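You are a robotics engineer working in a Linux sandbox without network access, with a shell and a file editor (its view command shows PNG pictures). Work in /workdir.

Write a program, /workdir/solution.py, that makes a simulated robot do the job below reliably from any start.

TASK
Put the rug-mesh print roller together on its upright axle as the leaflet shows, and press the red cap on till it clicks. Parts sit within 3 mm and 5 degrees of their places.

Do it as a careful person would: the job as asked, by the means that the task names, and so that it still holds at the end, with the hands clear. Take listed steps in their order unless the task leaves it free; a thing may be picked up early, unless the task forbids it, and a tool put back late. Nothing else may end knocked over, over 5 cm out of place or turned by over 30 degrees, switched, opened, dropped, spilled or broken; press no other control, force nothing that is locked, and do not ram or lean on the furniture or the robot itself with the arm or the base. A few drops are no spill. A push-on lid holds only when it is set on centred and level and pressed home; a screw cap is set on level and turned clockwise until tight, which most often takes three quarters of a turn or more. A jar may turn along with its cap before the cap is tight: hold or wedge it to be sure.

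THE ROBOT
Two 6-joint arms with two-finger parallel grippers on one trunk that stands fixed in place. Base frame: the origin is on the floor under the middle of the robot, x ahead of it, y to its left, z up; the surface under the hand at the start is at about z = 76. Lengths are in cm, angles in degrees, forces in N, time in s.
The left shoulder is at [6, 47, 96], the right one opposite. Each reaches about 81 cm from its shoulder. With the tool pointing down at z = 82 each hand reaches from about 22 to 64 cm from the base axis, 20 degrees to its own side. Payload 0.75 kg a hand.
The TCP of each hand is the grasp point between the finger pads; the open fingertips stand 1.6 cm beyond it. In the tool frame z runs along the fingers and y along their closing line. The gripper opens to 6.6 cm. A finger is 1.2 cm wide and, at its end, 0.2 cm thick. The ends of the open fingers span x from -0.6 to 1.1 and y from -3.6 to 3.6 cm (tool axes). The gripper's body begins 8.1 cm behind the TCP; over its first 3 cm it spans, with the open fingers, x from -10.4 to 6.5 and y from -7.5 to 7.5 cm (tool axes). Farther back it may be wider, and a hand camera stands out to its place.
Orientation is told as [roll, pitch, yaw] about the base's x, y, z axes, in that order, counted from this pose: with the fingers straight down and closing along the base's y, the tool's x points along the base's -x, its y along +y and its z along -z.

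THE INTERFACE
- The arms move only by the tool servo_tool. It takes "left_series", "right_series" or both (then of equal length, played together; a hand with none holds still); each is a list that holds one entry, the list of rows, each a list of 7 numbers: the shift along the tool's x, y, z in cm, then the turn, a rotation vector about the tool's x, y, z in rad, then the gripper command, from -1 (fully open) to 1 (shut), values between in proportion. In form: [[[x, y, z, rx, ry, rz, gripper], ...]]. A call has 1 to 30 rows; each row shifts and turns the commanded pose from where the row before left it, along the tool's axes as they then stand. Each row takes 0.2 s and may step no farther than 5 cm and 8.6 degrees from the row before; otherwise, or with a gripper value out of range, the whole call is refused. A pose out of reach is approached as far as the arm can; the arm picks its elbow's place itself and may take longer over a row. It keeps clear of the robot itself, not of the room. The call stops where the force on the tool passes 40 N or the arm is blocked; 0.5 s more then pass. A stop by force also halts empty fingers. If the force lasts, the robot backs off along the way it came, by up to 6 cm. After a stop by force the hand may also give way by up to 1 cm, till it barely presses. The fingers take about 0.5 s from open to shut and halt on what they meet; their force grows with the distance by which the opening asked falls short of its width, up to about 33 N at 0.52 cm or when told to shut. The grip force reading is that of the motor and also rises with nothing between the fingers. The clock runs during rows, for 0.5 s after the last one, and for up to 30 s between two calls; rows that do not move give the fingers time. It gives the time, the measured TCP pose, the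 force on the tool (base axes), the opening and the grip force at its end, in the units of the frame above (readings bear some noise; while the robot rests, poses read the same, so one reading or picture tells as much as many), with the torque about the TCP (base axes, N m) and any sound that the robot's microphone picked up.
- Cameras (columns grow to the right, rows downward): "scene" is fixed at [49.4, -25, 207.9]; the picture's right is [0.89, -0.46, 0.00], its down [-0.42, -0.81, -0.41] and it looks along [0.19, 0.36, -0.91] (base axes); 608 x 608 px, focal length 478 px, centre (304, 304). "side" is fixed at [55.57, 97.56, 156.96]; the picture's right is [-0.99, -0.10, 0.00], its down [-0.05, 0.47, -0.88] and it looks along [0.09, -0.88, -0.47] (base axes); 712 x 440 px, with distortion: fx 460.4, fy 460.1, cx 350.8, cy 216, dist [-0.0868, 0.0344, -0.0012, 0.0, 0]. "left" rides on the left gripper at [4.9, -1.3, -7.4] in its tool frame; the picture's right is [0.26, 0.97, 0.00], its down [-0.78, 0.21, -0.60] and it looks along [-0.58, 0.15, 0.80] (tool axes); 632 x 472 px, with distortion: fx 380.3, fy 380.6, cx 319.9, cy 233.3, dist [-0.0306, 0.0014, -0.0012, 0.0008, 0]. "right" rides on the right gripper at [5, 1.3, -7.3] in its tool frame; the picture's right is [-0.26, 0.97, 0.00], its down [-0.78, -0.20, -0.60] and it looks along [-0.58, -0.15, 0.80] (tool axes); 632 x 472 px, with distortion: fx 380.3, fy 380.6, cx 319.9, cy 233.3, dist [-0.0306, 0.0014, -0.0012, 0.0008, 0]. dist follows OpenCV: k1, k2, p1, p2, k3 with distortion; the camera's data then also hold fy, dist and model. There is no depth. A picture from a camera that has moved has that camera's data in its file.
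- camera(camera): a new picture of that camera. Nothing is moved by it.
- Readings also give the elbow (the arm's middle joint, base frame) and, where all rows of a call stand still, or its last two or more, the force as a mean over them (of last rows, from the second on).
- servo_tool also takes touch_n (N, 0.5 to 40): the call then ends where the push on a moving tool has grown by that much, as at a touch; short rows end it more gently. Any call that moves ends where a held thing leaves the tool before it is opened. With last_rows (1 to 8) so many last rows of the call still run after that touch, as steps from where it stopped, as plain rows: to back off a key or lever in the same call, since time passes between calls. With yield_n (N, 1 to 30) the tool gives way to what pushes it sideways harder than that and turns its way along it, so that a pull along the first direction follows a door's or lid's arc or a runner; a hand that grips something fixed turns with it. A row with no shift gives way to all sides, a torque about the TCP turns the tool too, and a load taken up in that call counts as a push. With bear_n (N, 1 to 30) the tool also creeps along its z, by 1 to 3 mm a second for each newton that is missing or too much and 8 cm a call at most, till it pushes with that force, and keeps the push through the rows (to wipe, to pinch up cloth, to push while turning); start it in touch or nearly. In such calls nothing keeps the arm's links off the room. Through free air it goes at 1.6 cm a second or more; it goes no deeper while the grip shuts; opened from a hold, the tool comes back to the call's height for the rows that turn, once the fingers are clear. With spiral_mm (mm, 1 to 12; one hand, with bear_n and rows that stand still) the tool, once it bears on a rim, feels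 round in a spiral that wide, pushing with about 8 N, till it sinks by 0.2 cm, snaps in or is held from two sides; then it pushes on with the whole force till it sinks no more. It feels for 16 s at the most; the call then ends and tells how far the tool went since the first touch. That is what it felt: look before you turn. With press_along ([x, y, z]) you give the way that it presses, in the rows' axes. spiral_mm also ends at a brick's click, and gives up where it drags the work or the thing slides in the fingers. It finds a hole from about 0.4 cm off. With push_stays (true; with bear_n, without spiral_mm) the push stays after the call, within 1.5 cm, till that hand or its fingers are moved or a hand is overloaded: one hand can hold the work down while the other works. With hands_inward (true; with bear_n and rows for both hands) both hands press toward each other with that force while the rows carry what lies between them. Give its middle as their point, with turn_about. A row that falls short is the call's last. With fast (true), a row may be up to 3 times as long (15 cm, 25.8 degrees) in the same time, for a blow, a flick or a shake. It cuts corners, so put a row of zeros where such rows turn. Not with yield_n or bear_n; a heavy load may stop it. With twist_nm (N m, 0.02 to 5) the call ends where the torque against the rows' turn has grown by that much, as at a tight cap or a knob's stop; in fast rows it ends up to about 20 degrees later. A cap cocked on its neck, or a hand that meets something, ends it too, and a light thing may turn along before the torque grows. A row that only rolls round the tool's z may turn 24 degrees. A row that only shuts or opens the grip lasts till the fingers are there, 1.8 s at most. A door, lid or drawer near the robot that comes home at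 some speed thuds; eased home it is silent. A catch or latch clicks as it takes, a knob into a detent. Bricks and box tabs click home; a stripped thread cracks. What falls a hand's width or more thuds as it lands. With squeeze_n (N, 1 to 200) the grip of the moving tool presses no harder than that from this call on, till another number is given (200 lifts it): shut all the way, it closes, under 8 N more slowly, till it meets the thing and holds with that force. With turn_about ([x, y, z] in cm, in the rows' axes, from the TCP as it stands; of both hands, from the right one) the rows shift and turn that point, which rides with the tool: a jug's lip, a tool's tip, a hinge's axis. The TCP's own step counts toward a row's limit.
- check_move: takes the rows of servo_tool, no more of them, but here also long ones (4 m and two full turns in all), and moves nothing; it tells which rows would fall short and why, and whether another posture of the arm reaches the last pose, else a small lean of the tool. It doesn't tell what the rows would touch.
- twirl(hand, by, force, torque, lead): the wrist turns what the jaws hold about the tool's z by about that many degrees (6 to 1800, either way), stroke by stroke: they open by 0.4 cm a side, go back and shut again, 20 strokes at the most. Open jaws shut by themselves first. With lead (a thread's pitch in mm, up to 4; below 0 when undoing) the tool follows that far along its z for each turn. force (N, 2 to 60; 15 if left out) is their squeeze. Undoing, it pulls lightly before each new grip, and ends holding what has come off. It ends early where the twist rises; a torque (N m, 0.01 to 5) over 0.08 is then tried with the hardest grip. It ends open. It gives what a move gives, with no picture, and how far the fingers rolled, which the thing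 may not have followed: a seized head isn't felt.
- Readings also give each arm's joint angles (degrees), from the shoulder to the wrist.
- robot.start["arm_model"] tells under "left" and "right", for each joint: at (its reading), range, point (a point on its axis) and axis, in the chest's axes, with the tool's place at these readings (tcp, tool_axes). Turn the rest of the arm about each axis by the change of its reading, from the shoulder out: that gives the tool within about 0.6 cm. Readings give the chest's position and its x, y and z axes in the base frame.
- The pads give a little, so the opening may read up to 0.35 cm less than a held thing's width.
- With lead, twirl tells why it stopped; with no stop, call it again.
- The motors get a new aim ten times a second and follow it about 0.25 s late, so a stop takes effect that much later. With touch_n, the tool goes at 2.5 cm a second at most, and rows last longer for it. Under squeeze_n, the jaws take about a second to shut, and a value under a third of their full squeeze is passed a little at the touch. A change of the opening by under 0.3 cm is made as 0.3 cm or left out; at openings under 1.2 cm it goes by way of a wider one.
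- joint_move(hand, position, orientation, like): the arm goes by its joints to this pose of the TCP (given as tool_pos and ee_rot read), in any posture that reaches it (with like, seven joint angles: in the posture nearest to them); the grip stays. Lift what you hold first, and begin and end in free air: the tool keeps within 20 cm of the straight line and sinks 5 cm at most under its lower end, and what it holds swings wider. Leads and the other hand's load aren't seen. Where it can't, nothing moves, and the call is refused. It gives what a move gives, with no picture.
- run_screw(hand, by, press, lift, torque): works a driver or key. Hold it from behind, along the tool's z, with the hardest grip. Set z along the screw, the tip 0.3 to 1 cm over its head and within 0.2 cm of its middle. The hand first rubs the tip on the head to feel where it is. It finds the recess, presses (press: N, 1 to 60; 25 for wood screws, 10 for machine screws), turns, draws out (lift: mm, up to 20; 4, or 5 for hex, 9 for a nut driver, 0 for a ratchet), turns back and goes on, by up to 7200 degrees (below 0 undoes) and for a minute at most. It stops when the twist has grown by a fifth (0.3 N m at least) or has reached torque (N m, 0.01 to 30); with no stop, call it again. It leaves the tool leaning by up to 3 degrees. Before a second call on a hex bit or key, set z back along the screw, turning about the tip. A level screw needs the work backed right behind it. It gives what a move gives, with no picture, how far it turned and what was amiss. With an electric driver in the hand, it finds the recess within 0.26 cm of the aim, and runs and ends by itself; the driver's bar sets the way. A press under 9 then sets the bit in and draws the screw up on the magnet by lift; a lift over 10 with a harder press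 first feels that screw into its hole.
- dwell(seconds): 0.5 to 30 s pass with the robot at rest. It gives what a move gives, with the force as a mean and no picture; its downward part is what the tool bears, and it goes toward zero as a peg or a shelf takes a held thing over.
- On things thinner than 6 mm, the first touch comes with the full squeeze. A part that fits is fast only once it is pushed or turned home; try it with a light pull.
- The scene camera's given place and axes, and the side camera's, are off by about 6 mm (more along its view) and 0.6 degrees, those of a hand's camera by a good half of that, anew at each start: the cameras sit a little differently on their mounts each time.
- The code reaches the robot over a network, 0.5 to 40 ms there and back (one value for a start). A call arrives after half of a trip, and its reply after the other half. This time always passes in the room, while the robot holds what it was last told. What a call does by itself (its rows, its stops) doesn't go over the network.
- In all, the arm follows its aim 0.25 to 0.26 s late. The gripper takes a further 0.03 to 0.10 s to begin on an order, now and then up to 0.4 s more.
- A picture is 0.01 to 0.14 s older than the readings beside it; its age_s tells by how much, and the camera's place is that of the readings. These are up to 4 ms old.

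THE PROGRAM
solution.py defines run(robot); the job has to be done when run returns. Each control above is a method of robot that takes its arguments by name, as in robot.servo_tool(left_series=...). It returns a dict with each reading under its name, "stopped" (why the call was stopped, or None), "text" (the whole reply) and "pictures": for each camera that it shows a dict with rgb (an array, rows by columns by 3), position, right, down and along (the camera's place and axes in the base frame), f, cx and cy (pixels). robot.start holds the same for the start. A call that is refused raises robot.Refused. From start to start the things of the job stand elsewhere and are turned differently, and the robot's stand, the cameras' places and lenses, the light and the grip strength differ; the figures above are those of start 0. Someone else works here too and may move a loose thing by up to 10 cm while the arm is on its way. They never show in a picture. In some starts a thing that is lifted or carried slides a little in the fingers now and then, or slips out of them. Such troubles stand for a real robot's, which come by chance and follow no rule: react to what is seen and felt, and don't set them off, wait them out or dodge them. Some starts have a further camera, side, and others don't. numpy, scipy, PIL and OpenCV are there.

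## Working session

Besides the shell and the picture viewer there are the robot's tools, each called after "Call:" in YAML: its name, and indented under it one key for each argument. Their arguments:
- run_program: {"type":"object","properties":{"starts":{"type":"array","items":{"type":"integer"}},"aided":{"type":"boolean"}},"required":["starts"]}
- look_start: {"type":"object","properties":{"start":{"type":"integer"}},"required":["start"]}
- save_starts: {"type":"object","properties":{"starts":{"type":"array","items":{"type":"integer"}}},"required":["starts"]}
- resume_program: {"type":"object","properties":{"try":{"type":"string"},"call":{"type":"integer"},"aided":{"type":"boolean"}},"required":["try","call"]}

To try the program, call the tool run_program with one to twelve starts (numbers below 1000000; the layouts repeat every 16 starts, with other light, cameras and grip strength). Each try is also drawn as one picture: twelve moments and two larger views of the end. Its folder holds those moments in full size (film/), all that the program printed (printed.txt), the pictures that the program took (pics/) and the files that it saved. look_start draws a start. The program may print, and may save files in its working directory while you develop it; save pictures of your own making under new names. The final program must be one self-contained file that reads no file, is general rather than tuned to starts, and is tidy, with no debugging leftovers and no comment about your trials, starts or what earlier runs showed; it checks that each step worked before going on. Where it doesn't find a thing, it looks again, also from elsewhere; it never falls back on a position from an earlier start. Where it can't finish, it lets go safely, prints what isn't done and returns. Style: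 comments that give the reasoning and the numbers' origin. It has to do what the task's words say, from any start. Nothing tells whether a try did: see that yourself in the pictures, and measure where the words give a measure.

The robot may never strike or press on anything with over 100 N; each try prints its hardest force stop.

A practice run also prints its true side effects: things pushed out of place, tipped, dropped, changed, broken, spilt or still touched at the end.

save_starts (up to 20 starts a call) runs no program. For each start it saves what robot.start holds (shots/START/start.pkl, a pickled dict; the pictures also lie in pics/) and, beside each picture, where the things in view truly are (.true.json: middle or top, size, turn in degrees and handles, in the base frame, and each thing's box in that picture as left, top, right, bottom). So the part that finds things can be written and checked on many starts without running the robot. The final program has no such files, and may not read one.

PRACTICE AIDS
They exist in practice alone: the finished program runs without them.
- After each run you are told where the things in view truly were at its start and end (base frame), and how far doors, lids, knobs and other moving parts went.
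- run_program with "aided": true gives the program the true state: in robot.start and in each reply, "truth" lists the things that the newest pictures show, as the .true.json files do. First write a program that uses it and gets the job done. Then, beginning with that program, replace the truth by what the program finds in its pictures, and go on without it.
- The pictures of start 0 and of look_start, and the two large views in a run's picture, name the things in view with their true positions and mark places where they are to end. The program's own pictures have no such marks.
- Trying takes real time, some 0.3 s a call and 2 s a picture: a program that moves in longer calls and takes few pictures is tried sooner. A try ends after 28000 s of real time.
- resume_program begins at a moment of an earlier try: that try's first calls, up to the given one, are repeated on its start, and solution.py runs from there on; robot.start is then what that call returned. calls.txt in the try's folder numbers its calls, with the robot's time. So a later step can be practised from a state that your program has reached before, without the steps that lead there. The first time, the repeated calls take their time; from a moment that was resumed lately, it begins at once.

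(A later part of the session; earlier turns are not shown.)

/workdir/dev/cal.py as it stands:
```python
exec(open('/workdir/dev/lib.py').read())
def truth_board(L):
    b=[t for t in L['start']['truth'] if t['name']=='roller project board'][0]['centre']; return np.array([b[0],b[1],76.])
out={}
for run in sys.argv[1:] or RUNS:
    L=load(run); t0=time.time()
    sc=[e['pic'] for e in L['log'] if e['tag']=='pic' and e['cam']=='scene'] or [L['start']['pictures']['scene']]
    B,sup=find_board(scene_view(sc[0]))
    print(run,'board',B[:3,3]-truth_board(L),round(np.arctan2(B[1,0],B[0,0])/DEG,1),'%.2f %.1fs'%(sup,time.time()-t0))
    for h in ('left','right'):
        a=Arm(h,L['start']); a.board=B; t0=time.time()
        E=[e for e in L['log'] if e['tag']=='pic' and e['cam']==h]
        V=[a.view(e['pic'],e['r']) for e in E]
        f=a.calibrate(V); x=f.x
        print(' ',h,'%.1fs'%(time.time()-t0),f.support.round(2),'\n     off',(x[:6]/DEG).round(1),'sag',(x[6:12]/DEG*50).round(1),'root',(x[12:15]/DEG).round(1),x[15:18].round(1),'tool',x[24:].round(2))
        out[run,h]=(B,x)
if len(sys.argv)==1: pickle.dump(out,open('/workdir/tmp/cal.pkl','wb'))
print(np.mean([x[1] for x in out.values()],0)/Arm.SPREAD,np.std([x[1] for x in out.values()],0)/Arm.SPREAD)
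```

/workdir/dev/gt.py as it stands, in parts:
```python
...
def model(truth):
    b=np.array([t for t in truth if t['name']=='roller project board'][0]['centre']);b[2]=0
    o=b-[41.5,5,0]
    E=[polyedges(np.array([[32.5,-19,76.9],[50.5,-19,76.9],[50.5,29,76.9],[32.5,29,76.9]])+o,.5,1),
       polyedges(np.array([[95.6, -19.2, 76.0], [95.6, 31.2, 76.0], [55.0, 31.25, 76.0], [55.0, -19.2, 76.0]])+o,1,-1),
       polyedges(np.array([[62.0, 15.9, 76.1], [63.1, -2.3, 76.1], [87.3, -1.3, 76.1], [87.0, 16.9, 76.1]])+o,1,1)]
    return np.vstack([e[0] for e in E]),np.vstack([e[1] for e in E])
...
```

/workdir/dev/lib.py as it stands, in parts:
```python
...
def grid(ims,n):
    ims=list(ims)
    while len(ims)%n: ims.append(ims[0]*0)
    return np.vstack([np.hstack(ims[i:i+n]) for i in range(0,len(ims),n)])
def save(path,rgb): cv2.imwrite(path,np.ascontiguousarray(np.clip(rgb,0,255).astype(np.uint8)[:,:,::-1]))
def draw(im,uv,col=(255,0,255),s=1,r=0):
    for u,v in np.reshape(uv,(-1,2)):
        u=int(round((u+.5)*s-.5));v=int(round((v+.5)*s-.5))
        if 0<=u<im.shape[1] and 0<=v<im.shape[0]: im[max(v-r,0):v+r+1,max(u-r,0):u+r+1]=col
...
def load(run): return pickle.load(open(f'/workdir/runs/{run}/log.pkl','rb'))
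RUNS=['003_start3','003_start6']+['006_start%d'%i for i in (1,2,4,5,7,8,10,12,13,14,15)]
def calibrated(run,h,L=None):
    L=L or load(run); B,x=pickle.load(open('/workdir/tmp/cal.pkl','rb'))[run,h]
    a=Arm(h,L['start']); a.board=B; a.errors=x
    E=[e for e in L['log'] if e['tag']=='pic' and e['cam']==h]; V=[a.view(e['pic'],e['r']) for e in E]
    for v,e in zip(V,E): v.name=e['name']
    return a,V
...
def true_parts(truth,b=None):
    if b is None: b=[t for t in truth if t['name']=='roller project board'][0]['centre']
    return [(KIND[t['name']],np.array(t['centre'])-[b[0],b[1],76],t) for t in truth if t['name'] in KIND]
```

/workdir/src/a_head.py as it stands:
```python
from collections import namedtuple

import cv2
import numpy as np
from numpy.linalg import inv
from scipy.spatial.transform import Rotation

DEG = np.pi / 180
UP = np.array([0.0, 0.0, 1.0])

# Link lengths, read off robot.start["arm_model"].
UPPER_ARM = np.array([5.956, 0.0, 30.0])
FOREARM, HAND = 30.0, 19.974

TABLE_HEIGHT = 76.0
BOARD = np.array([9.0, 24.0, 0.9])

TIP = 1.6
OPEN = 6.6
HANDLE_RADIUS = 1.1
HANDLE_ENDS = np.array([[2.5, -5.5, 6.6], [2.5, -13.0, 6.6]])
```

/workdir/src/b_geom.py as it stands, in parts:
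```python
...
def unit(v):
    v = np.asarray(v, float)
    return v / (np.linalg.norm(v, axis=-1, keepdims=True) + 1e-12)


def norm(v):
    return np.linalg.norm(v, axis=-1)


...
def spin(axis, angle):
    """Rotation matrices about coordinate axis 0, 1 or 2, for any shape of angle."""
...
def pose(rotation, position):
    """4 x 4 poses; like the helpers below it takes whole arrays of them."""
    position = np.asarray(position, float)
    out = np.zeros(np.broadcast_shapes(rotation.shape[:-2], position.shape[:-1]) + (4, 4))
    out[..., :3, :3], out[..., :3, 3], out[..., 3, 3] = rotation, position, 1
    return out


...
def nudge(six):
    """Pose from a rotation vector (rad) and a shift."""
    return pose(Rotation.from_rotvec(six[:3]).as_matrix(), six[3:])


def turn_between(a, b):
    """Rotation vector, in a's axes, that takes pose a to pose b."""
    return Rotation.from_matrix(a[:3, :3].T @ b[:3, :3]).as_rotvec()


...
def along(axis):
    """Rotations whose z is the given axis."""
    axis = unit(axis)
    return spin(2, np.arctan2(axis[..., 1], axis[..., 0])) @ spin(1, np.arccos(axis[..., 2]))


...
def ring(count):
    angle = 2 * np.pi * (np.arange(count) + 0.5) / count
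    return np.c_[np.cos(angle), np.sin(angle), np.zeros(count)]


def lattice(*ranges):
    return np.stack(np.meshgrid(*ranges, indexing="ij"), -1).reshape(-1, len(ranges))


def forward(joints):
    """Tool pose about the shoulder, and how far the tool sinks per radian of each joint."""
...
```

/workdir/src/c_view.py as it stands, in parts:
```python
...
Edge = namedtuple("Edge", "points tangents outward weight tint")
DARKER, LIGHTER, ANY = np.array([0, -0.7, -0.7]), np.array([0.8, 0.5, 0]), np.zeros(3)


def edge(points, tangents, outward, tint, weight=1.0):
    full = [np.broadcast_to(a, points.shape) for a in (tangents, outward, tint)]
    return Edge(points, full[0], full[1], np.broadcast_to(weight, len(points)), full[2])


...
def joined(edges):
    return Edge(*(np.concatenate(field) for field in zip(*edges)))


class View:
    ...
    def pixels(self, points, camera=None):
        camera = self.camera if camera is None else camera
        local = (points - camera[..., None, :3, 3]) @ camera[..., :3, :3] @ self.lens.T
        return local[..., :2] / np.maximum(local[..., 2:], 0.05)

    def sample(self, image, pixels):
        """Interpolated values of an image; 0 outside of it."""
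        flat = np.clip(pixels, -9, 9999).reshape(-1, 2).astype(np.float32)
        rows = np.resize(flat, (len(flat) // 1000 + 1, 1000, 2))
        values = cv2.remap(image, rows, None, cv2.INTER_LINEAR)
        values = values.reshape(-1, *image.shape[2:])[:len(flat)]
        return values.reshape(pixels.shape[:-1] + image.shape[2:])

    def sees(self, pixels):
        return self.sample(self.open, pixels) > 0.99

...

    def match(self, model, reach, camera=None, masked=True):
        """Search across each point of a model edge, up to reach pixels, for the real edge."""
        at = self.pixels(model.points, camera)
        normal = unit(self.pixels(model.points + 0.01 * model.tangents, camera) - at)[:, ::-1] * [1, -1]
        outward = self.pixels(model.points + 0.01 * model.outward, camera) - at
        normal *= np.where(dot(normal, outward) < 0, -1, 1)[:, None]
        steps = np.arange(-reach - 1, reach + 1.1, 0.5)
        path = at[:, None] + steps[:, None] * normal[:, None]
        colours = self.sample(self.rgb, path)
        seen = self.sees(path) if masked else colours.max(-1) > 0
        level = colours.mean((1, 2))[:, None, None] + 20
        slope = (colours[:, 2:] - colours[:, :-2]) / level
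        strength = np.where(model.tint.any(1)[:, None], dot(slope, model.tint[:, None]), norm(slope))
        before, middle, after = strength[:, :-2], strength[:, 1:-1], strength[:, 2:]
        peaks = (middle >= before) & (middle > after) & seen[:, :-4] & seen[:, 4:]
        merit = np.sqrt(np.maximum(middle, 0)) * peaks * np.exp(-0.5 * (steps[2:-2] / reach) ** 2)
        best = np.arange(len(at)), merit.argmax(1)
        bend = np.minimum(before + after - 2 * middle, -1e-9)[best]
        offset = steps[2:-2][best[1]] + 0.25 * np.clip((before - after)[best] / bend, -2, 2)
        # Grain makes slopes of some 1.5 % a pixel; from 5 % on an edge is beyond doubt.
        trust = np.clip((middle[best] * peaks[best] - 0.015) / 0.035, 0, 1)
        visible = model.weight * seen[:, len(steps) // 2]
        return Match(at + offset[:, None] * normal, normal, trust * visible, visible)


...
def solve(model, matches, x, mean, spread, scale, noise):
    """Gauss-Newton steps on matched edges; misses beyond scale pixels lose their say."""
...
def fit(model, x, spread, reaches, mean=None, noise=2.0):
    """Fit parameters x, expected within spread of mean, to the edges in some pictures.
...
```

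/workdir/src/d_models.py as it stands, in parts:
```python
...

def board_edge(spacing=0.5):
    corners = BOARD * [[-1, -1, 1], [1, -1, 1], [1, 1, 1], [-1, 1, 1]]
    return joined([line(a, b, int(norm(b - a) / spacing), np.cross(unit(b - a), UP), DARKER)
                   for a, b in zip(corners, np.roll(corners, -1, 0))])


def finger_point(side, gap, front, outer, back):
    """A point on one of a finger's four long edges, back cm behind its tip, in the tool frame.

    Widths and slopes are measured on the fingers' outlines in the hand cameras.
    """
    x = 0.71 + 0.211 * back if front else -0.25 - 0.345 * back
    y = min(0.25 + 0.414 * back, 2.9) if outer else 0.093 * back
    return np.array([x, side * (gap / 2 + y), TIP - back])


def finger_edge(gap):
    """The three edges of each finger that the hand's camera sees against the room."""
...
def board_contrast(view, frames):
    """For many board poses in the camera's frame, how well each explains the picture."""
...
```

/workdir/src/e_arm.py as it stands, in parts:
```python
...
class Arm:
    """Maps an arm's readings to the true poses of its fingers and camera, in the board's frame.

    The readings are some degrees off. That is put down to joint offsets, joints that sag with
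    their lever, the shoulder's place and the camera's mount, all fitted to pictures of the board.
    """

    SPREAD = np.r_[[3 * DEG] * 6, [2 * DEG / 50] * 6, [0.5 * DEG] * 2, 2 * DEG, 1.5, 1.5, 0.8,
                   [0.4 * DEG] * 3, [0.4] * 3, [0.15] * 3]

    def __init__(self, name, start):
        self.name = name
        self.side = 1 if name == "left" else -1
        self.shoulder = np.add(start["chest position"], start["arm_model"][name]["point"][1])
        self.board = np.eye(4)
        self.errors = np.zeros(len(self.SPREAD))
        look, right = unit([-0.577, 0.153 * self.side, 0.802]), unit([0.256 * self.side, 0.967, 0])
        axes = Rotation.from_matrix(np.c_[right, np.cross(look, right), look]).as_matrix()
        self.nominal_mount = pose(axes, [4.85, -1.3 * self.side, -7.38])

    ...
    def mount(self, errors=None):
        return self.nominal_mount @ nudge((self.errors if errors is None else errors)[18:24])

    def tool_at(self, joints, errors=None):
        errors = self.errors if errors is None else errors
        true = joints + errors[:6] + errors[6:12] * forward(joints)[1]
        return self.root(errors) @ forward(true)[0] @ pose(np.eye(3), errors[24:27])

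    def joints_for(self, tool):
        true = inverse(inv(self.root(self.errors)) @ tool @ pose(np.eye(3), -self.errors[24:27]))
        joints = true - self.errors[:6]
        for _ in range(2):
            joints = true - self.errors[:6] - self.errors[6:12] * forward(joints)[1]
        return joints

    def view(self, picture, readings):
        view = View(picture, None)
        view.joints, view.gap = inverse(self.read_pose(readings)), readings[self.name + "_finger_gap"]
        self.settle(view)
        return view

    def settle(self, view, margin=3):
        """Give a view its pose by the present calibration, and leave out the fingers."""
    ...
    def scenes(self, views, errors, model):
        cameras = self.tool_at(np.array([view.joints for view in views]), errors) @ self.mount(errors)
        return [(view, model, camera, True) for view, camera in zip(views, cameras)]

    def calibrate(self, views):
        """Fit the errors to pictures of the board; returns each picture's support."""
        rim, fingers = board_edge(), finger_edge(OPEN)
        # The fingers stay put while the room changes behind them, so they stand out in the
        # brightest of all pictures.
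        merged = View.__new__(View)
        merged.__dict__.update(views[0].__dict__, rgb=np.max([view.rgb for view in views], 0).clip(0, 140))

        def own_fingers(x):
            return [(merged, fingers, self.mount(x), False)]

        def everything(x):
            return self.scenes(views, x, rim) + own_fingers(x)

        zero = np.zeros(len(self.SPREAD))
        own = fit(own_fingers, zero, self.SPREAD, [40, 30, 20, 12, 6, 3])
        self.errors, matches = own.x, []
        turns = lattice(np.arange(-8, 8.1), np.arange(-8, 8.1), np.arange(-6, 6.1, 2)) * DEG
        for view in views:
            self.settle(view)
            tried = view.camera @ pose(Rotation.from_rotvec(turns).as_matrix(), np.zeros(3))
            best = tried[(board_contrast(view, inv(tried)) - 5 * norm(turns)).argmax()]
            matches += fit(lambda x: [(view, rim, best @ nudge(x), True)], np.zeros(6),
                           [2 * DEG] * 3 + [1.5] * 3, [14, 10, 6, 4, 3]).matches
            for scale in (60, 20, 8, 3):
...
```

View /workdir/tmp/g.png

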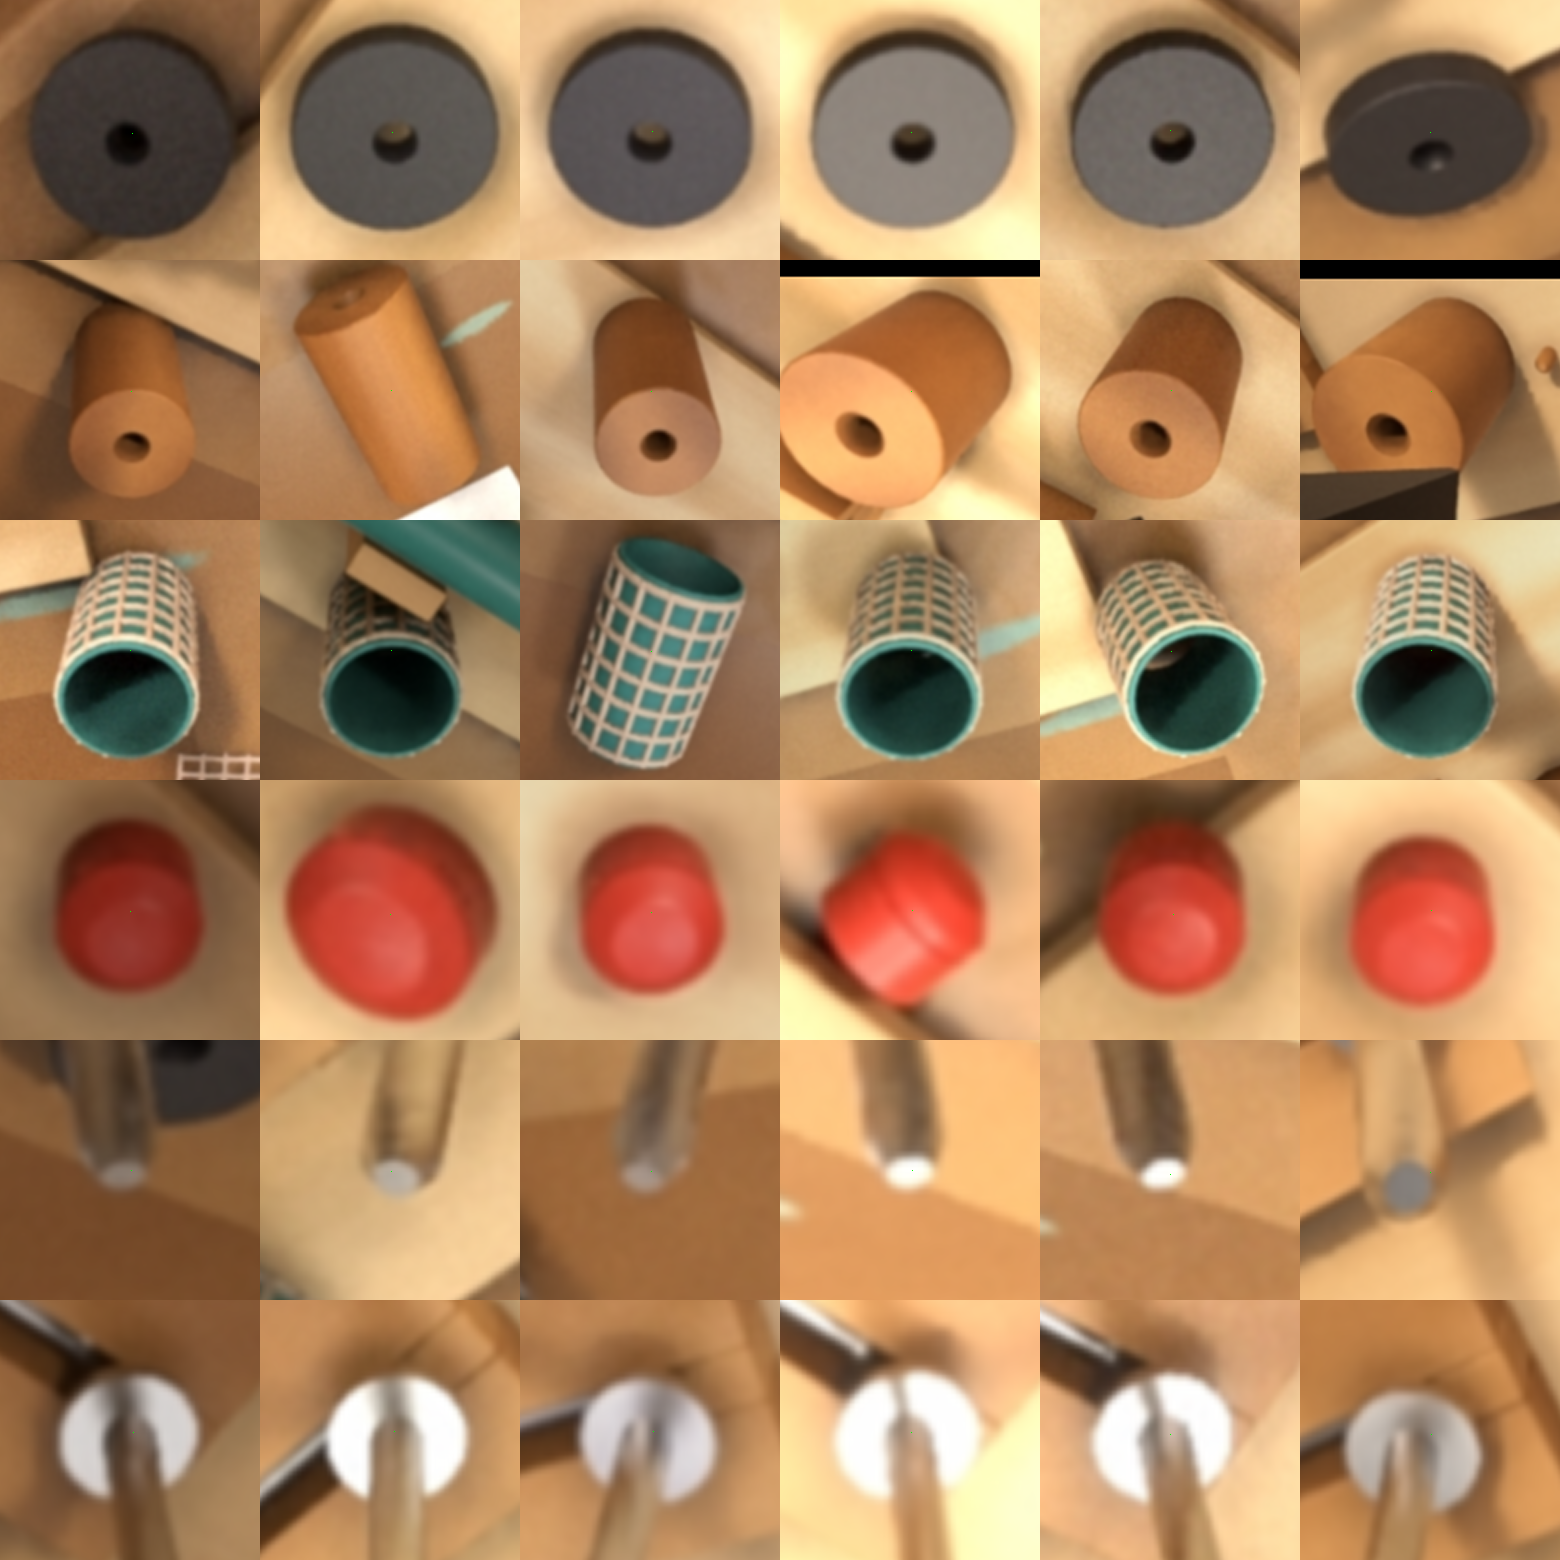

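```bash
cd /workdir; python - <<'E'
s=open('src/c_view.py').read()
s=s.replace('''DARKER, LIGHTER, ANY = np.array([0, -0.7, -0.7]), np.array([0.8, 0.5, 0]), np.zeros(3)
''','''DARKER, LIGHTER, ANY = np.array([0, -0.7, -0.7]), np.array([0.8, 0.5, 0]), np.zeros(3)
LESS_BLUE, LESS_TEAL, LESS_RED = np.array([0.6, 0, -1.0]), np.array([1.2, -0.7, 0]), np.array([-0.3, 1.0, 0.3])
''')
s=s.replace('''    return Edge(points, full[0], full[1], np.broadcast_to(weight, len(points)), full[2])''','''    return Edge(points, full[0], full[1], np.broadcast_to(weight, points.shape[:-1]), full[2])''')
s=s.replace('''    return Edge(*(np.concatenate(field) for field in zip(*edges)))''','''    axis = edges[0].weight.ndim - 1
    return Edge(*(np.concatenate(field, axis) for field in zip(*edges)))''')
s=s.replace('''    def match(self, model, reach, camera=None, masked=True):
        """Search across each point of a model edge, up to reach pixels, for the real edge."""
        at = self.pixels(model.points, camera)
        normal = unit(self.pixels(model.points + 0.01 * model.tangents, camera) - at)[:, ::-1] * [1, -1]
        outward = self.pixels(model.points + 0.01 * model.outward, camera) - at
        normal *= np.where(dot(normal, outward) < 0, -1, 1)[:, None]
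''','''    def across(self, model, camera):
        """Where a model edge lies in the picture, and its outward normals there."""
        at = self.pixels(model.points, camera)
        normal = unit(self.pixels(model.points + 0.01 * model.tangents, camera) - at)[..., ::-1] * [1, -1]
        outward = self.pixels(model.points + 0.01 * model.outward, camera) - at
        return at, normal * np.where(dot(normal, outward) < 0, -1, 1)[..., None]

    def match(self, model, reach, camera, masked):
        """Search across each point of a model edge, up to reach pixels, for the real edge."""
        at, normal = self.across(model, camera)
''')
open('src/c_view.py','w').write(s)

s=open('src/d_models.py').read()
s=s.replace('''def board_edge(spacing=0.5):''','''def outline(shape, eye, count=36):
    """The edges of a turned body that an eye (or many), given in the body's frame, sees."""
    eye = eye[..., None, :]
    radial, edges = ring(count), []
    around = np.cross(UP, radial)
    rims = np.array(shape.rims)
    slopes = unit(np.diff(rims, axis=0)[:, ::-1] * [1, -1])
    faces = [-UP] + [r * radial + z * UP for r, z in slopes] + [UP]
    for (radius, height), below, above in zip(rims, faces, faces[1:]):
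        points = radius * radial + height * UP + 0 * eye
        facing = sum(dot(eye - points, face) > 0 for face in (below, above))
        tint = np.where(facing[..., None] == 1, shape.tint, shape.crease)
        edges.append(edge(points, around, below + above, tint, np.choose(facing, [0, 1, shape.crease_weight])))
    bearing, distance = np.arctan2(eye[..., 1], eye[..., 0]), norm(eye[..., :2])
    for low, high, (r, z) in zip(rims, rims[1:], slopes):
        cosine = (r * low[0] + z * (low[1] - eye[..., 2])) / (r * distance + 1e-9)
        steps = int(norm(high - low) * count / 20) + 1
        profile = low + np.outer((np.arange(steps) + 0.5) / steps, high - low)
        for side in (-1, 1):
            out = spin(2, bearing + side * np.arccos(np.clip(cosine, -1, 1)))[..., 0]
            edges.append(edge(profile[:, :1] * out + profile[:, 1:] * UP, r * UP - z * out, r * out + z * UP,
                              shape.tint, 1.0 * (abs(cosine) < 1)))
    for radius, height, tint in shape.holes:
        radial = ring(count if radius > 1 else count // 3)
        points = radius * radial + height * UP + 0 * eye
        steep = unit(eye - points)[..., 2] * np.sign(height) > 0.15
        edges.append(edge(points, np.cross(UP, radial), radial, tint, 1.0 * steep))
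    return joined(edges)


def seen_in(view, shape, frame, camera=None):
    """A body's outline as a view would show it, in the form that fit() takes."""
    camera = inv(frame) @ (view.camera if camera is None else camera)
    return view, outline(shape, camera[:3, 3]), camera, True


def board_edge(spacing=0.5):''')
s=s.replace("x = 0.71 + 0.211 * back if front else -0.25 - 0.345 * back","x = 0.48 + 0.211 * back if front else -0.48 - 0.345 * back")
open('src/d_models.py','w').write(s)

s=open('src/e_arm.py').read()
s=s.replace('''    SPREAD = np.r_[[3 * DEG] * 6, [2 * DEG / 50] * 6, [0.5 * DEG] * 2, 2 * DEG, 1.5, 1.5, 0.8,
                   [0.4 * DEG] * 3, [0.4] * 3, [0.15] * 3]''','''    SPREAD = np.r_[[1 * DEG] * 3, [4 * DEG] * 3, [1.5 * DEG / 50] * 6, [0.5 * DEG] * 2, 1.5 * DEG, 2, 2, 0.8,
                   [0.4 * DEG] * 3, [0.4] * 3, [0.1] * 3]''')
s=s.replace("[4.85, -1.3 * self.side, -7.38]","[4.5, -1.3 * self.side, -7.38]")
s=s.replace("pose(np.eye(3), errors[24:27])","pose(np.eye(3), PADS + errors[24:27])").replace("pose(np.eye(3), -self.errors[24:27])","pose(np.eye(3), -PADS - self.errors[24:27])")
s=s.replace('''        own = fit(own_fingers, zero, self.SPREAD, [40, 30, 20, 12, 6, 3])
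''','''        shifts = lattice(*[np.arange(-1.2, 1.21, 0.1)] * 2, np.arange(-1.5, 1.51, 0.25))
        at, normal = merged.across(fingers, self.nominal_mount @ pose(np.eye(3), shifts))
        contrast = merged.sample(merged.rgb[..., 0], at + 4 * normal) - merged.sample(merged.rgb[..., 0], at - 4 * normal)
        own = fit(own_fingers, np.r_[zero[:21], shifts[contrast.sum(1).argmax()], zero[24:]], self.SPREAD, [8, 6, 4, 3], zero)
''')
open('src/e_arm.py','w').write(s)
s=open('src/a_head.py').read()
s+='''PADS = np.array([0.35, 0, 0])
'''
open('src/a_head.py','w').write(s)
E
python dev/cal.py > tmp/cal.txt; grep -v -e board -e off tmp/cal.txt | cut -c1-170
```

```text
  left 5.7s [0.97 0.95 0.92 0.94 0.95 0.97 0.88 0.94 0.94 0.79 0.81 0.71 0.85 0.63 0.82 0.73 0.85 0.71 0.85 0.79 0.75 0.72 0.78 0.98] 
  right 5.7s [0.92 0.93 0.95 0.95 0.98 0.75 0.85 0.98 0.98 0.83 0.91 0.9  0.92 0.89 0.92 0.92 0.9  0.8  0.9  0.94 0.95 0.94 0.92 0.97] 
  left 5.9s [0.98 0.92 0.88 0.89 0.89 0.94 0.76 0.96 0.94 0.82 0.69 0.75 0.71 0.72 0.7  0.82 0.72 0.83 0.72 0.86 0.74 0.76 0.8  0.98] 
  right 5.8s [0.93 0.94 0.91 0.91 0.88 0.85 0.67 0.92 0.93 0.93 0.9  0.96 0.92 0.97 0.93 0.93 0.93 0.87 0.89 0.88 0.94 0.95 0.99 0.98] 
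  left 2.3s [0.98 0.98 0.93 0.84 0.77 0.95 0.95 0.91 0.93 0.76 0.97] 
  right 1.5s [0.84 0.82 0.9  0.67 0.7  0.86 0.97 0.98] 
  left 1.3s [0.93 0.93 0.9  0.82 0.89 0.78 0.98] 
  right 2.4s [0.99 0.92 0.92 0.91 0.78 0.8  0.91 0.84 0.89 0.85 0.84 0.98] 
  left 1.6s [0.9  0.91 0.92 0.8  0.9  0.99 0.81 0.98] 
  right 2.2s [0.99 0.94 0.94 0.94 0.81 0.79 0.9  0.86 0.96 0.78 0.98] 
  left 2.8s [0.94 0.84 0.9  0.91 0.81 0.92 0.72 0.71 0.99 0.82 0.69 0.84 0.98] 
  right 1.2s [0.98 0.87 0.92 0.61 0.67 0.96] 
  left 2.3s [0.99 0.87 0.89 0.9  0.86 0.81 0.93 0.94 0.68 0.69 0.98] 
  right 1.7s [0.97 0.91 0.92 0.87 0.78 0.77 0.98 0.79 0.99] 
  left 1.5s [0.01 0.64 0.45 0.38 0.   0.07 0.08 0.47] 
  right 2.3s [0.98 0.92 0.89 0.88 0.79 0.78 0.85 0.81 0.77 0.65 0.99] 
  left 2.2s [0.98 0.93 0.93 0.8  0.85 0.84 0.87 0.74 0.83 0.81 0.99] 
  right 1.7s [0.97 0.79 0.87 0.82 0.77 0.86 0.75 0.86 0.98] 
  left 2.7s [0.94 0.9  0.92 0.81 0.76 0.78 0.84 0.82 0.71 0.84 0.67 0.81 0.98] 
  right 0.8s [0.86 0.84 0.74 0.97] 
  left 2.4s [0.97 0.9  0.9  0.91 0.84 0.86 0.82 0.63 0.89 0.69 0.76 0.97] 
  right 1.5s [0.94 0.92 0.9  0.93 0.89 0.81 0.86 0.99] 
  left 1.3s [0.87 0.92 0.96 0.87 0.79 0.82 0.97] 
  right 2.5s [0.99 0.93 0.91 0.93 0.86 0.89 0.91 0.82 0.81 0.73 0.86 0.96] 
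  left 2.7s [0.99 0.83 0.92 0.89 0.9  0.91 0.96 0.77 0.98 0.71 0.71 0.72 0.98] 
  right 1.4s [0.95 0.94 0.95 0.89 0.89 0.89 0.98] 
[-0.01   0.099 -0.053  0.227  0.087 -0.102  0.    -0.057 -0.02   0.058  0.02   0.     0.112  0.073 -0.014  0.005 -0.082  0.249  0.143  0.141  0.057 -0.258  0.208  0.047 -
```

```bash
cd /workdir; grep -A4 start8 tmp/cal.txt | cut -c1-170; cat > /tmp/a.py <<'E'
exec(open('dev/lib.py').read())
a,V=calibrated('006_start8','left'); ims=[]
for v in V[:6]:
    im=v.rgb.clip(0,255).astype(np.uint8); draw(im,v.pixels(board_edge().points),r=1); draw(im,v.pixels(finger_edge(6.6).points,a.mount()),(0,255,0),r=1); ims.append(im)
print(a.errors[18:])
save('tmp/g.png',cv2.resize(grid(ims,3),None,fx=.75,fy=.75,interpolation=cv2.INTER_AREA))
E
python /tmp/a.py
```

```text
006_start8 board [-0.888 -0.329  0.   ] -0.8 0.96 1.4s
  left 1.5s [0.01 0.64 0.45 0.38 0.   0.07 0.08 0.47] 
     off [-0.2  0.6  0.3  7.6 -0.6  1.5] sag [ 0.   0.6  0.2 -1.2  0.3  0. ] root [-0.2  0.1 -0.5] [-2.5 -1.5 -0.1] tool [0.   0.01 0.  ]
  right 2.3s [0.98 0.92 0.89 0.88 0.79 0.78 0.85 0.81 0.77 0.65 0.99] 
     off [-0.5 -0.2  0.2  3.   0.2 -2.6] sag [ 0.  -0.1 -0.1 -0.   0.1  0. ] root [ 0.2  0.3 -1.2] [-1.3 -0.2  0.3] tool [ 0.02 -0.01 -0.01]
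[-0.006  0.006  0.007  0.248  0.047  0.327  0.004  0.007  0.004]
```

View /workdir/tmp/g.png

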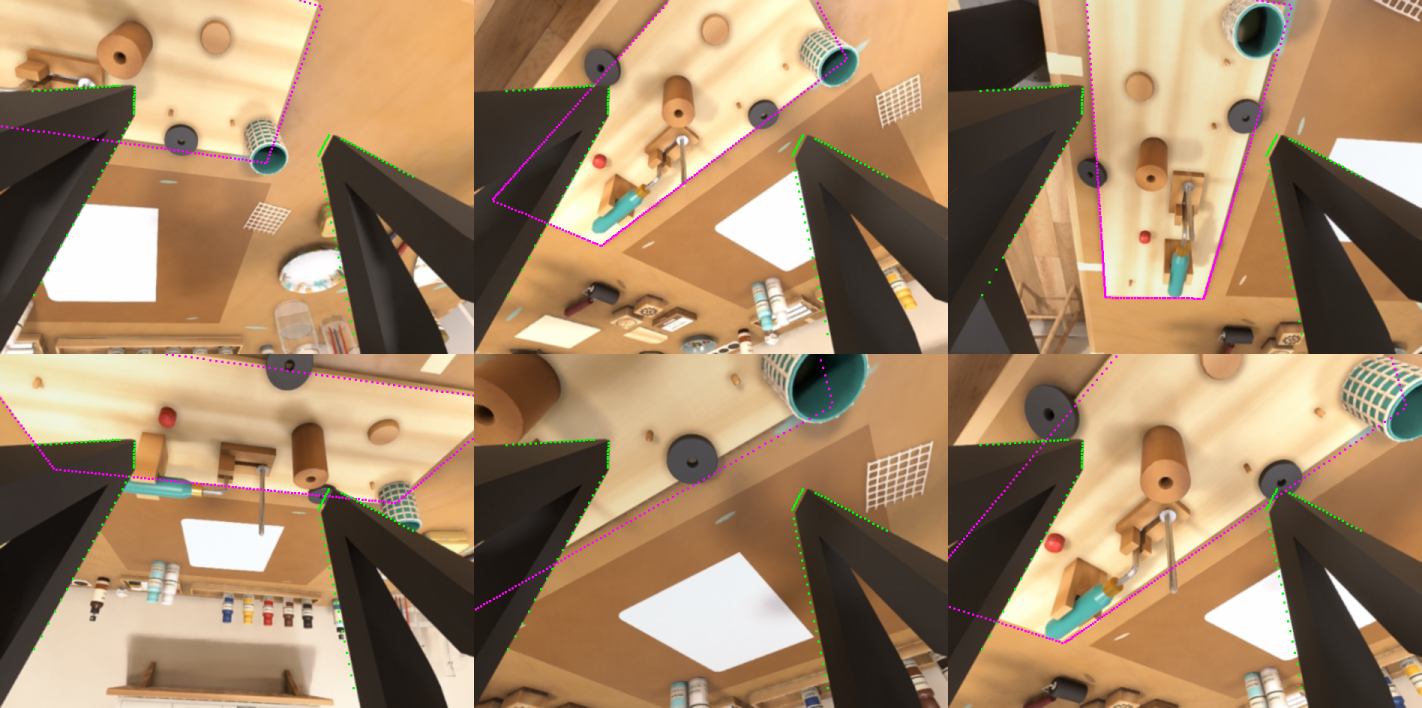

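```bash
cd /workdir; cat > /tmp/a.py <<'E'
exec(open('dev/lib.py').read())
a,V=calibrated('006_start8','left'); a.errors*=0; rim=board_edge()
turns = lattice(np.arange(-12, 12.1), np.arange(-12, 12.1), np.arange(-12, 12.1, 2)) * DEG
for view in V:
    a.settle(view,12)
    tried = view.camera @ pose(Rotation.from_rotvec(turns).as_matrix(), np.zeros(3))
    s=board_contrast(view, inv(tried)); best = tried[(s - 5 * norm(turns)).argmax()]
    f=fit(lambda x: [(view, rim, best @ nudge(x), True)], np.zeros(6),[2 * DEG] * 3 + [1.5] * 3, [14, 10, 6, 4, 3])
    print(turns[s.argmax()]/DEG,s.max(),f.support,f.seen,turn_between(view.camera,best@nudge(f.x))/DEG,f.x[3:])
E
python /tmp/a.py
```

```text
[-4.  3.  2.] 4.583547 [0.543] [94.] [-0.439  4.281  5.262] [-0.594 -0.736  0.088]
[0. 3. 6.] 13.621649 [0.797] [148.] [0.173 3.781 6.657] [-0.493  0.359  0.43 ]
[5. 1. 6.] 20.36033 [0.85] [223.] [5.718 1.209 5.351] [-0.016  0.613  0.353]
[-5. -2.  4.] 10.203641 [0.796] [145.] [-6.095 -1.503  3.172] [ 0.011 -0.439 -0.46 ]
[ 4. -9.  4.] 4.5282097 [0.798] [83.] [ 3.937 -8.888  3.959] [ 0.155  0.09  -0.153]
[0. 2. 8.] 11.374906 [0.726] [131.] [0.039 1.738 7.508] [ 0.305 -0.18   0.073]
[ 5. -2. 10.] 4.2529945 [0.793] [67.] [ 4.942 -1.126  6.777] [-0.218 -0.351 -0.015]
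```

```bash
cd /workdir; python - <<'E'
s=open('src/e_arm.py').read()
s=s[:s.index('    def calibrate(')]+'''    def find_fingers(self, views):
        """Fit the mount to the open fingers, which stay dark while the room changes behind them."""
        merged = copy(views[0])
        merged.rgb = np.max([view.rgb for view in views], 0).clip(0, 140)
        fingers, red = finger_edge(OPEN), merged.rgb[..., 0]
        shifts = lattice(*[np.arange(-1.2, 1.21, 0.1)] * 2, np.arange(-1.5, 1.51, 0.25))
        at, normal = merged.across(fingers, self.nominal_mount @ pose(np.eye(3), shifts))
        contrast = merged.sample(red, at + 4 * normal) - merged.sample(red, at - 4 * normal)
        errors = np.zeros(len(self.SPREAD))
        errors[21:24] = shifts[contrast.sum(1).argmax()]

        def model(x):
            return [(merged, fingers, self.mount(x), False)]

        return model, fit(model, errors, self.SPREAD, [8, 6, 4, 3], 0 * errors)

    def align(self, view, limit):
        """Turn a view's camera, by up to limit degrees, till the board fits: its score and pose."""
        self.settle(view)
        steps = np.arange(-limit, limit + 0.1) * DEG
        turns = lattice(steps, steps, steps[::2])
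        tried = view.camera @ pose(Rotation.from_rotvec(turns).as_matrix(), np.zeros(3))
        scores = board_contrast(view, inv(tried)) - norm(turns) / (limit * DEG)
        return scores.max(), tried[scores.argmax()]

    def calibrate(self, views):
        """Fit the errors to pictures of the board; returns the share of its rim that was found."""
        rim, zero = board_edge(), np.zeros(len(self.SPREAD))
        fingers, found = self.find_fingers(views)
        self.errors, matches, used = found.x, found.matches, []

        def model(x):
            return fingers(x) + self.scenes(used, x, rim)

        # A corner alone fits in many ways, so the pictures that show most of the board lead.
        for view in sorted(views, key=lambda view: -self.align(view, 12)[0]):
            camera = self.align(view, 6 if used else 12)[1]
            found = fit(lambda x: [(view, rim, camera @ nudge(x), True)], np.zeros(6),
                        [2 * DEG] * 3 + [1.5] * 3, [14, 10, 6, 4, 3])
            if found.support[0] > 0.55:
                used, matches = used + [view], matches + found.matches
                for scale in (60, 20, 8, 3):
                    self.errors, _ = solve(model, matches, self.errors, zero, self.SPREAD, scale, 3.0)
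        used = views
        found = fit(model, self.errors, self.SPREAD, [6, 4, 3, 2], zero, 3.0)
        self.errors = found.x
        for view in views:
            self.settle(view)
        return found
'''
open('src/e_arm.py','w').write(s)
s=open('src/a_head.py').read()
s=s.replace("from collections import namedtuple\n","from collections import namedtuple\nfrom copy import copy\n")
open('src/a_head.py','w').write(s)
E
python dev/cal.py > tmp/cal.txt; grep -v -e board -e off tmp/cal.txt | cut -c1-110 | awk '{m=1; for(i=3;i<=NF;i++){v=$i; gsub(/[\[\]]/,"",v); if(v!="" && v+0<m) m=v+0}; printf "%s %s %s %s| ", $1,$2,$3,m}'; tail -2 tmp/cal.txt
```

```text
left 6.9s [0.98 0| right 6.9s [0.97 0| left 6.3s [0.98 0| right 6.6s [0.98 0| left 3.0s [0.97 0.76| right 2.0s [0.98 0.67| left 1.8s [0.98 0.78| right 3.2s [0.98 0.78| left 2.3s [0.98 0.8| right 3.4s [0.98 0.78| left 4.2s [0.98 0.69| right 1.9s [0.96 0.67| left 3.7s [0.98 0.68| right 2.9s [0.99 0.77| left 2.6s [0.93 0.01| right 3.3s [0.99 0.66| left 3.4s [0.99 0.74| right 3.0s [0.98 0.76| left 3.9s [0.98 0.67| right 1.0s [0.97 0.73| left 3.2s [0.97 0.63| right 2.2s [0.99 0.81| left 1.9s [0.97 0.79| right 3.3s [0.96 0.73| left 3.8s [0.98 0.7| right 2.0s [0.98 0.88| [-0.011 0.097 -0.084 -0.098|      off [ 0.1 -0.1 -0.   0.7  0.9 -2.4] sag [ 0.  -0.2  0.1  0.3  0.2  0. ] root [-0.   0.2  0.2] [ 0.7 -0.7  0.2] tool [-0.02  0.03 -0.01]
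[-0.011  0.097 -0.084  0.221  0.1   -0.098  0.    -0.072 -0.037  0.086  0.031  0.     0.14   0.077 -0.017  0.018 -0.07   0.25   0.218  0.144  0.044 -0.264  0.212  0.06   0.012  0.084 -0.081] [0.241 0.234 0.235 0.594 0.35  0.613 0.    0.122 0.188 0.243 0.251 0.    0.426 0.461 0.362 0.701 0.243 0.168 0.496 0.481 0.485 0.578 0.496 0.94  0.206 0.234 0.109]
```

```bash
cd /workdir; cat > /tmp/b.py <<'E'
exec(open('dev/lib.py').read())
Shape=namedtuple('Shape','rims holes tint crease crease_weight')
def shapes(k,d):
    if k=='disc': return Shape([(d[0],-d[1]),(d[0],d[1])],[(d[2],s*d[1],LIGHTER) for s in (1,-1)],LIGHTER,ANY,.3)
    if k=='core': return Shape([(d[0],-d[1]),(d[0],d[1])],[(d[2],s*d[1],LIGHTER) for s in (1,-1)],ANY,ANY,1)
    if k=='sleeve': return Shape([(d[0],-d[1]),(d[0],d[1])],[(d[2],s*d[1],-DARKER) for s in (1,-1)],LESS_TEAL,LESS_TEAL,1)
    if k=='cap': return Shape([(d[0],-.75),(d[0],d[1]),(d[2],d[3])],[],LESS_RED,ANY,0)
D={'disc':[1.9,.4,.42],'core':[1.65,3,.5],'sleeve':[1.9,3,1.73],'cap':[.85,.3,.5,.75]}
res={k:[] for k in list(D)+['axle']}; ims=[]
def axle(x):
    foot=np.r_[x[0:2],x[4]];tip=np.r_[x[2:4],x[5]]; F=pose(along(tip-foot),foot); Ln=norm(tip-foot); return F,Ln
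def axle_edge(x,eye):
    F,Ln=axle(x); r=ring(20)
    sh=outline(Shape([(x[6],.5),(x[6],Ln-.4)],[],ANY,ANY,0),eye); sh=Edge(*(f[72:] for f in sh))
    return joined([sh,edge(r*x[7],np.cross(UP,r),r,LESS_BLUE,1.*(r@unit(eye*[1,1,0])>-.85)),edge(ring(12)*x[8]+Ln*UP,np.cross(UP,ring(12)),ring(12),LESS_BLUE)])
for run in RUNS:
  L=load(run); P=true_parts(L['start']['truth'])
  for h in ('left','right'):
    a,V=calibrated(run,h,L)
    if len(V)<8: continue
    for k,c,t in P:
        if t['tilt']: continue
        W=[v for v in V if v.sees(v.pixels(c[None])).all() and norm(v.camera[:3,3]-c)<36]
        if len(W)<3: continue
        d=np.array(D[k],float)
        f=fit(lambda x:[seen_in(v,shapes(k,x[3:]),pose(np.eye(3),x[:3])) for v in W],np.r_[c,d],np.r_[[.3]*3,[.1]*len(d)],[4,3,2,2])
        res[k].append(np.r_[f.x[:3]-c,f.x[3:],(f.support*f.seen).sum()/f.seen.sum()])
    W=[v for v in V if norm(v.camera[:3,3]-[2.5,3.5,8])<26]
    if len(W)<3: continue
    def model(x):
        F,Ln=axle(x); return [(v,axle_edge(x,(inv(F)@v.camera)[:3,3]),inv(F)@v.camera,True) for v in W]
    f=fit(model,np.array([2.5,3.55,2.5,3.55,2.6,11.3,.29,.7,.18]),np.r_[[.2]*6,[.05]*3],[4,3,2,2])
    res['axle'].append(np.r_[f.x,(f.support*f.seen).sum()/f.seen.sum()])
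for k,r in res.items():
    r=np.array(r); print(k,len(r),'med',np.median(r,0),'\n    sd',r.std(0),'min sup',r[:,-1].min())
print(np.array(res['axle']))
E
sleep 150; python /tmp/b.py
```

```text
Traceback (most recent call last):
  File "/tmp/b.py", line 32, in <module>
    f=fit(model,np.array([2.5,3.55,2.5,3.55,2.6,11.3,.29,.7,.18]),np.r_[[.2]*6,[.05]*3],[4,3,2,2])
  File "/workdir/src/c_view.py", line 125, in fit
    x, covariance = solve(model, matches, x, mean, np.asarray(spread, float), reach / 2, noise)
                    ~~~~~^^^^^^^^^^^^^^^^^^^^^^^^^^^^^^^^^^^^^^^^^^^^^^^^^^^^^^^^^^^^^^^^^^^^^^
  File "/workdir/src/c_view.py", line 104, in solve
    miss = misses(model(x), matches)
  File "/workdir/src/c_view.py", line 96, in misses
    return np.concatenate([dot(view.pixels(model.points, camera) - match.pixels, match.normal)
                               ~~~~~~~~~~~~~~~~~~~~~~~~~~~~~~~~~~^~~~~~~~~~~~~~
ValueError: operands could not be broadcast together with shapes (60,2) (62,2) 
```

```bash
cd /workdir; grep -A2 start8 tmp/cal.txt | cut -c1-170; sed -i 's/(x\[6\],Ln-.4)/(x[6],8.3)/' /tmp/b.py; python /tmp/b.py
```

```text
006_start8 board [-0.888 -0.329  0.   ] -0.8 0.96 1.8s
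  left 2.6s [0.93 0.32 0.71 0.81 0.71 0.01 0.64 0.05] 
     off [-0.3  0.5 -0.5  7.1  0.9  1.8] sag [ 0.  -0.1 -0.5  0.   0.9  0. ] root [ 0.1  0.2 -0.6] [-1.8 -0.9 -0.1] tool [ 0.07  0.03 -0.02]Traceback (most recent call last):
  File "/tmp/b.py", line 26, in <module>
    f=fit(lambda x:[seen_in(v,shapes(k,x[3:]),pose(np.eye(3),x[:3])) for v in W],np.r_[c,d],np.r_[[.3]*3,[.1]*len(d)],[4,3,2,2])
  File "/workdir/src/c_view.py", line 125, in fit
    x, covariance = solve(model, matches, x, mean, np.asarray(spread, float), reach / 2, noise)
                    ~~~~~^^^^^^^^^^^^^^^^^^^^^^^^^^^^^^^^^^^^^^^^^^^^^^^^^^^^^^^^^^^^^^^^^^^^^^
  File "/workdir/src/c_view.py", line 104, in solve
    miss = misses(model(x), matches)
  File "/workdir/src/c_view.py", line 96, in misses
    return np.concatenate([dot(view.pixels(model.points, camera) - match.pixels, match.normal)
                               ~~~~~~~~~~~~~~~~~~~~~~~~~~~~~~~~~~^~~~~~~~~~~~~~
ValueError: operands could not be broadcast together with shapes (114,2) (116,2) 
```

```bash
cd /workdir; cat > /tmp/a.py <<'E'
exec(open('dev/lib.py').read())
a,V=calibrated('006_start8','left'); ims=[]
for v in V:
    im=v.rgb.clip(0,255).astype(np.uint8); draw(im,v.pixels(board_edge().points),r=1); draw(im,v.pixels(finger_edge(6.6).points,a.mount()),(0,255,0),r=1); ims.append(im); print(v.joints/DEG,forward(v.joints)[1])
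print(a.errors[18:])
save('tmp/g.png',cv2.resize(grid(ims,4),None,fx=.7,fy=.7,interpolation=cv2.INTER_AREA))
E
python /tmp/a.py
```

```text
[-50.105  27.304  61.985  -3.837  93.921 -50.16 ] [ 0.    47.932 28.879  1.334 -1.115  0.   ]
[-54.503  17.19   73.004  -0.078  85.505  -0.296] [ 0.    46.054 31.498  0.027  1.498  0.   ]
[-40.815  19.284  75.628  -4.47   82.357  54.292] [ 0.    46.376 30.847  1.537  0.944  0.   ]
[-77.457  38.221  54.814  19.517  81.355 -74.5  ] [ 0.    55.21  31.97  -6.588  1.78   0.   ]
[-43.247  34.155  68.699   0.037  72.146  -1.552] [ 0.    52.761 30.989 -0.012  1.741  0.   ]
[-54.24   29.001  73.587  -0.109  73.309  -1.306] [ 0.    50.462 30.708  0.035  1.429  0.   ]
[-37.399  19.279  88.873  -0.209  67.442  -1.315] [ 0.    45.569 30.041  0.064  1.534  0.   ]
[ 0.008  0.006  0.005  0.189  0.099  0.471  0.071  0.026 -0.016]
```

View /workdir/tmp/g.png

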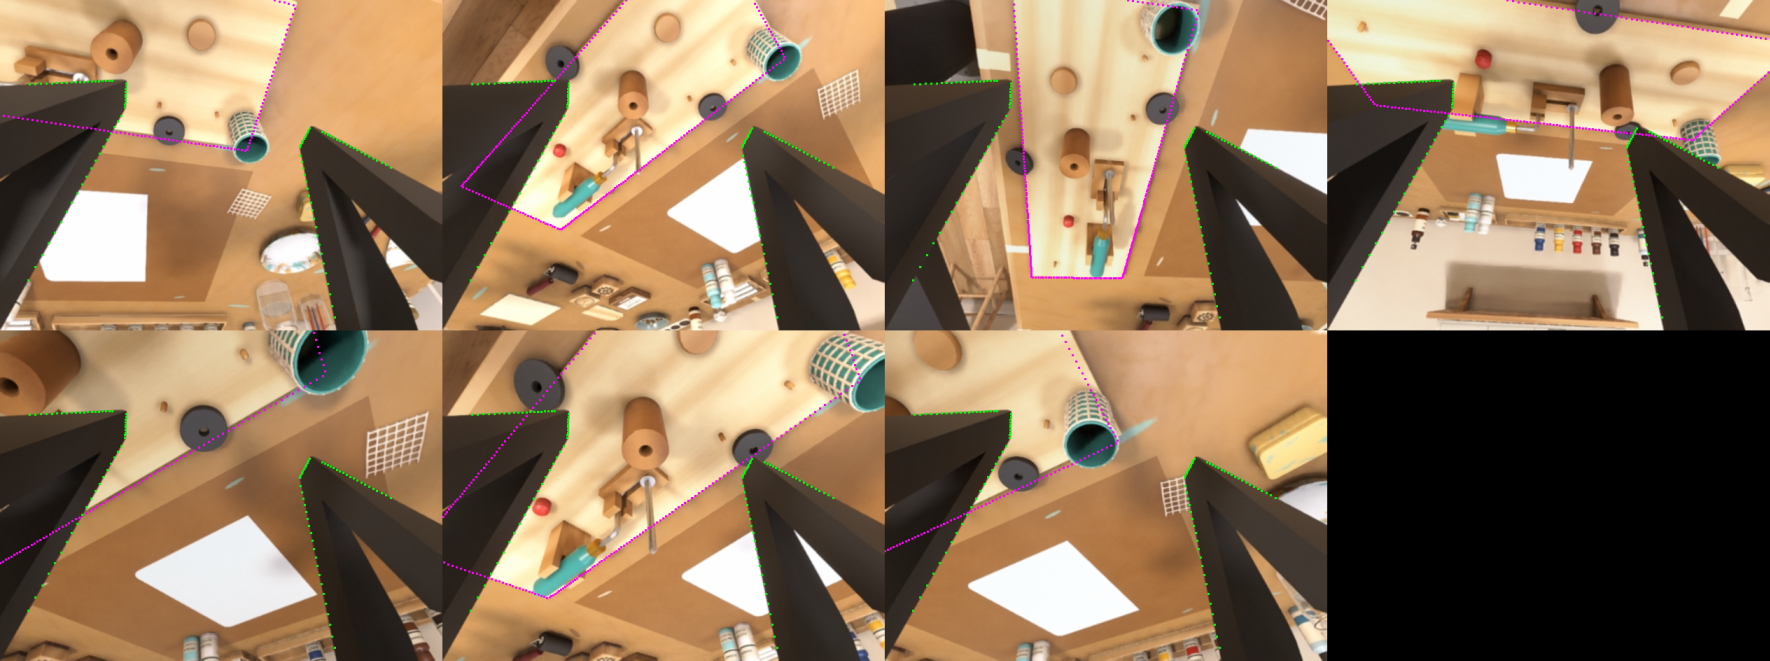

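```bash
cd /workdir; cat > /tmp/a.py <<'E'
exec(open('dev/lib.py').read())
a,V=calibrated('006_start8','left'); rim=board_edge(); fingers,f0=a.find_fingers(V)
def model(x): return fingers(x)+a.scenes(V,x,rim)
x=a.errors; z=0*x
for reach in (16,16,12,12,8,6,4,3,2):
    Ms=[v.match(e,reach,c,m) for v,e,c,m in model(x)]
    x,_=solve(model,Ms,x,z,a.SPREAD,reach*2,3.)
f=fit(model,x,a.SPREAD,[3,2],z,3.); print(f.support,f.x/a.SPREAD)
for v in V:
    f=fit(lambda x: [(v, rim, v.camera @ nudge(x), True)], np.zeros(6),[2 * DEG] * 3 + [1.5] * 3, [14, 10, 6, 4, 3]); print(f.support,f.x[:3]/DEG,f.x[3:])
E
python /tmp/a.py
```

```text
[0.979 0.73  0.803 0.889 0.738 0.666 0.733 0.625] [-0.946  0.241 -0.315  1.711  0.422 -0.115  0.    -0.049 -0.151  0.289  0.294  0.     0.719  0.171 -1.419  0.104 -0.152  0.173  0.448  0.043  0.415  0.594  0.141  1.226 -0.197 -0.189 -0.127]
[0.736] [-0.522  0.069  0.318] [-0.276  0.07  -0.065]
[0.811] [ 0.374 -0.065 -0.01 ] [-0.052  0.354  0.229]
[0.855] [ 0.227 -0.837 -0.578] [0.576 0.266 0.074]
[0.761] [ 0.229 -0.184 -0.209] [ 0.289  0.173 -0.007]
[0.695] [-0.079  0.183  0.032] [ 0.233  0.122 -0.031]
[0.743] [ 0.496 -0.289 -0.175] [0.011 0.391 0.166]
[0.5] [ 0.21   0.81  -0.146] [-0.643  0.709  0.169]
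```

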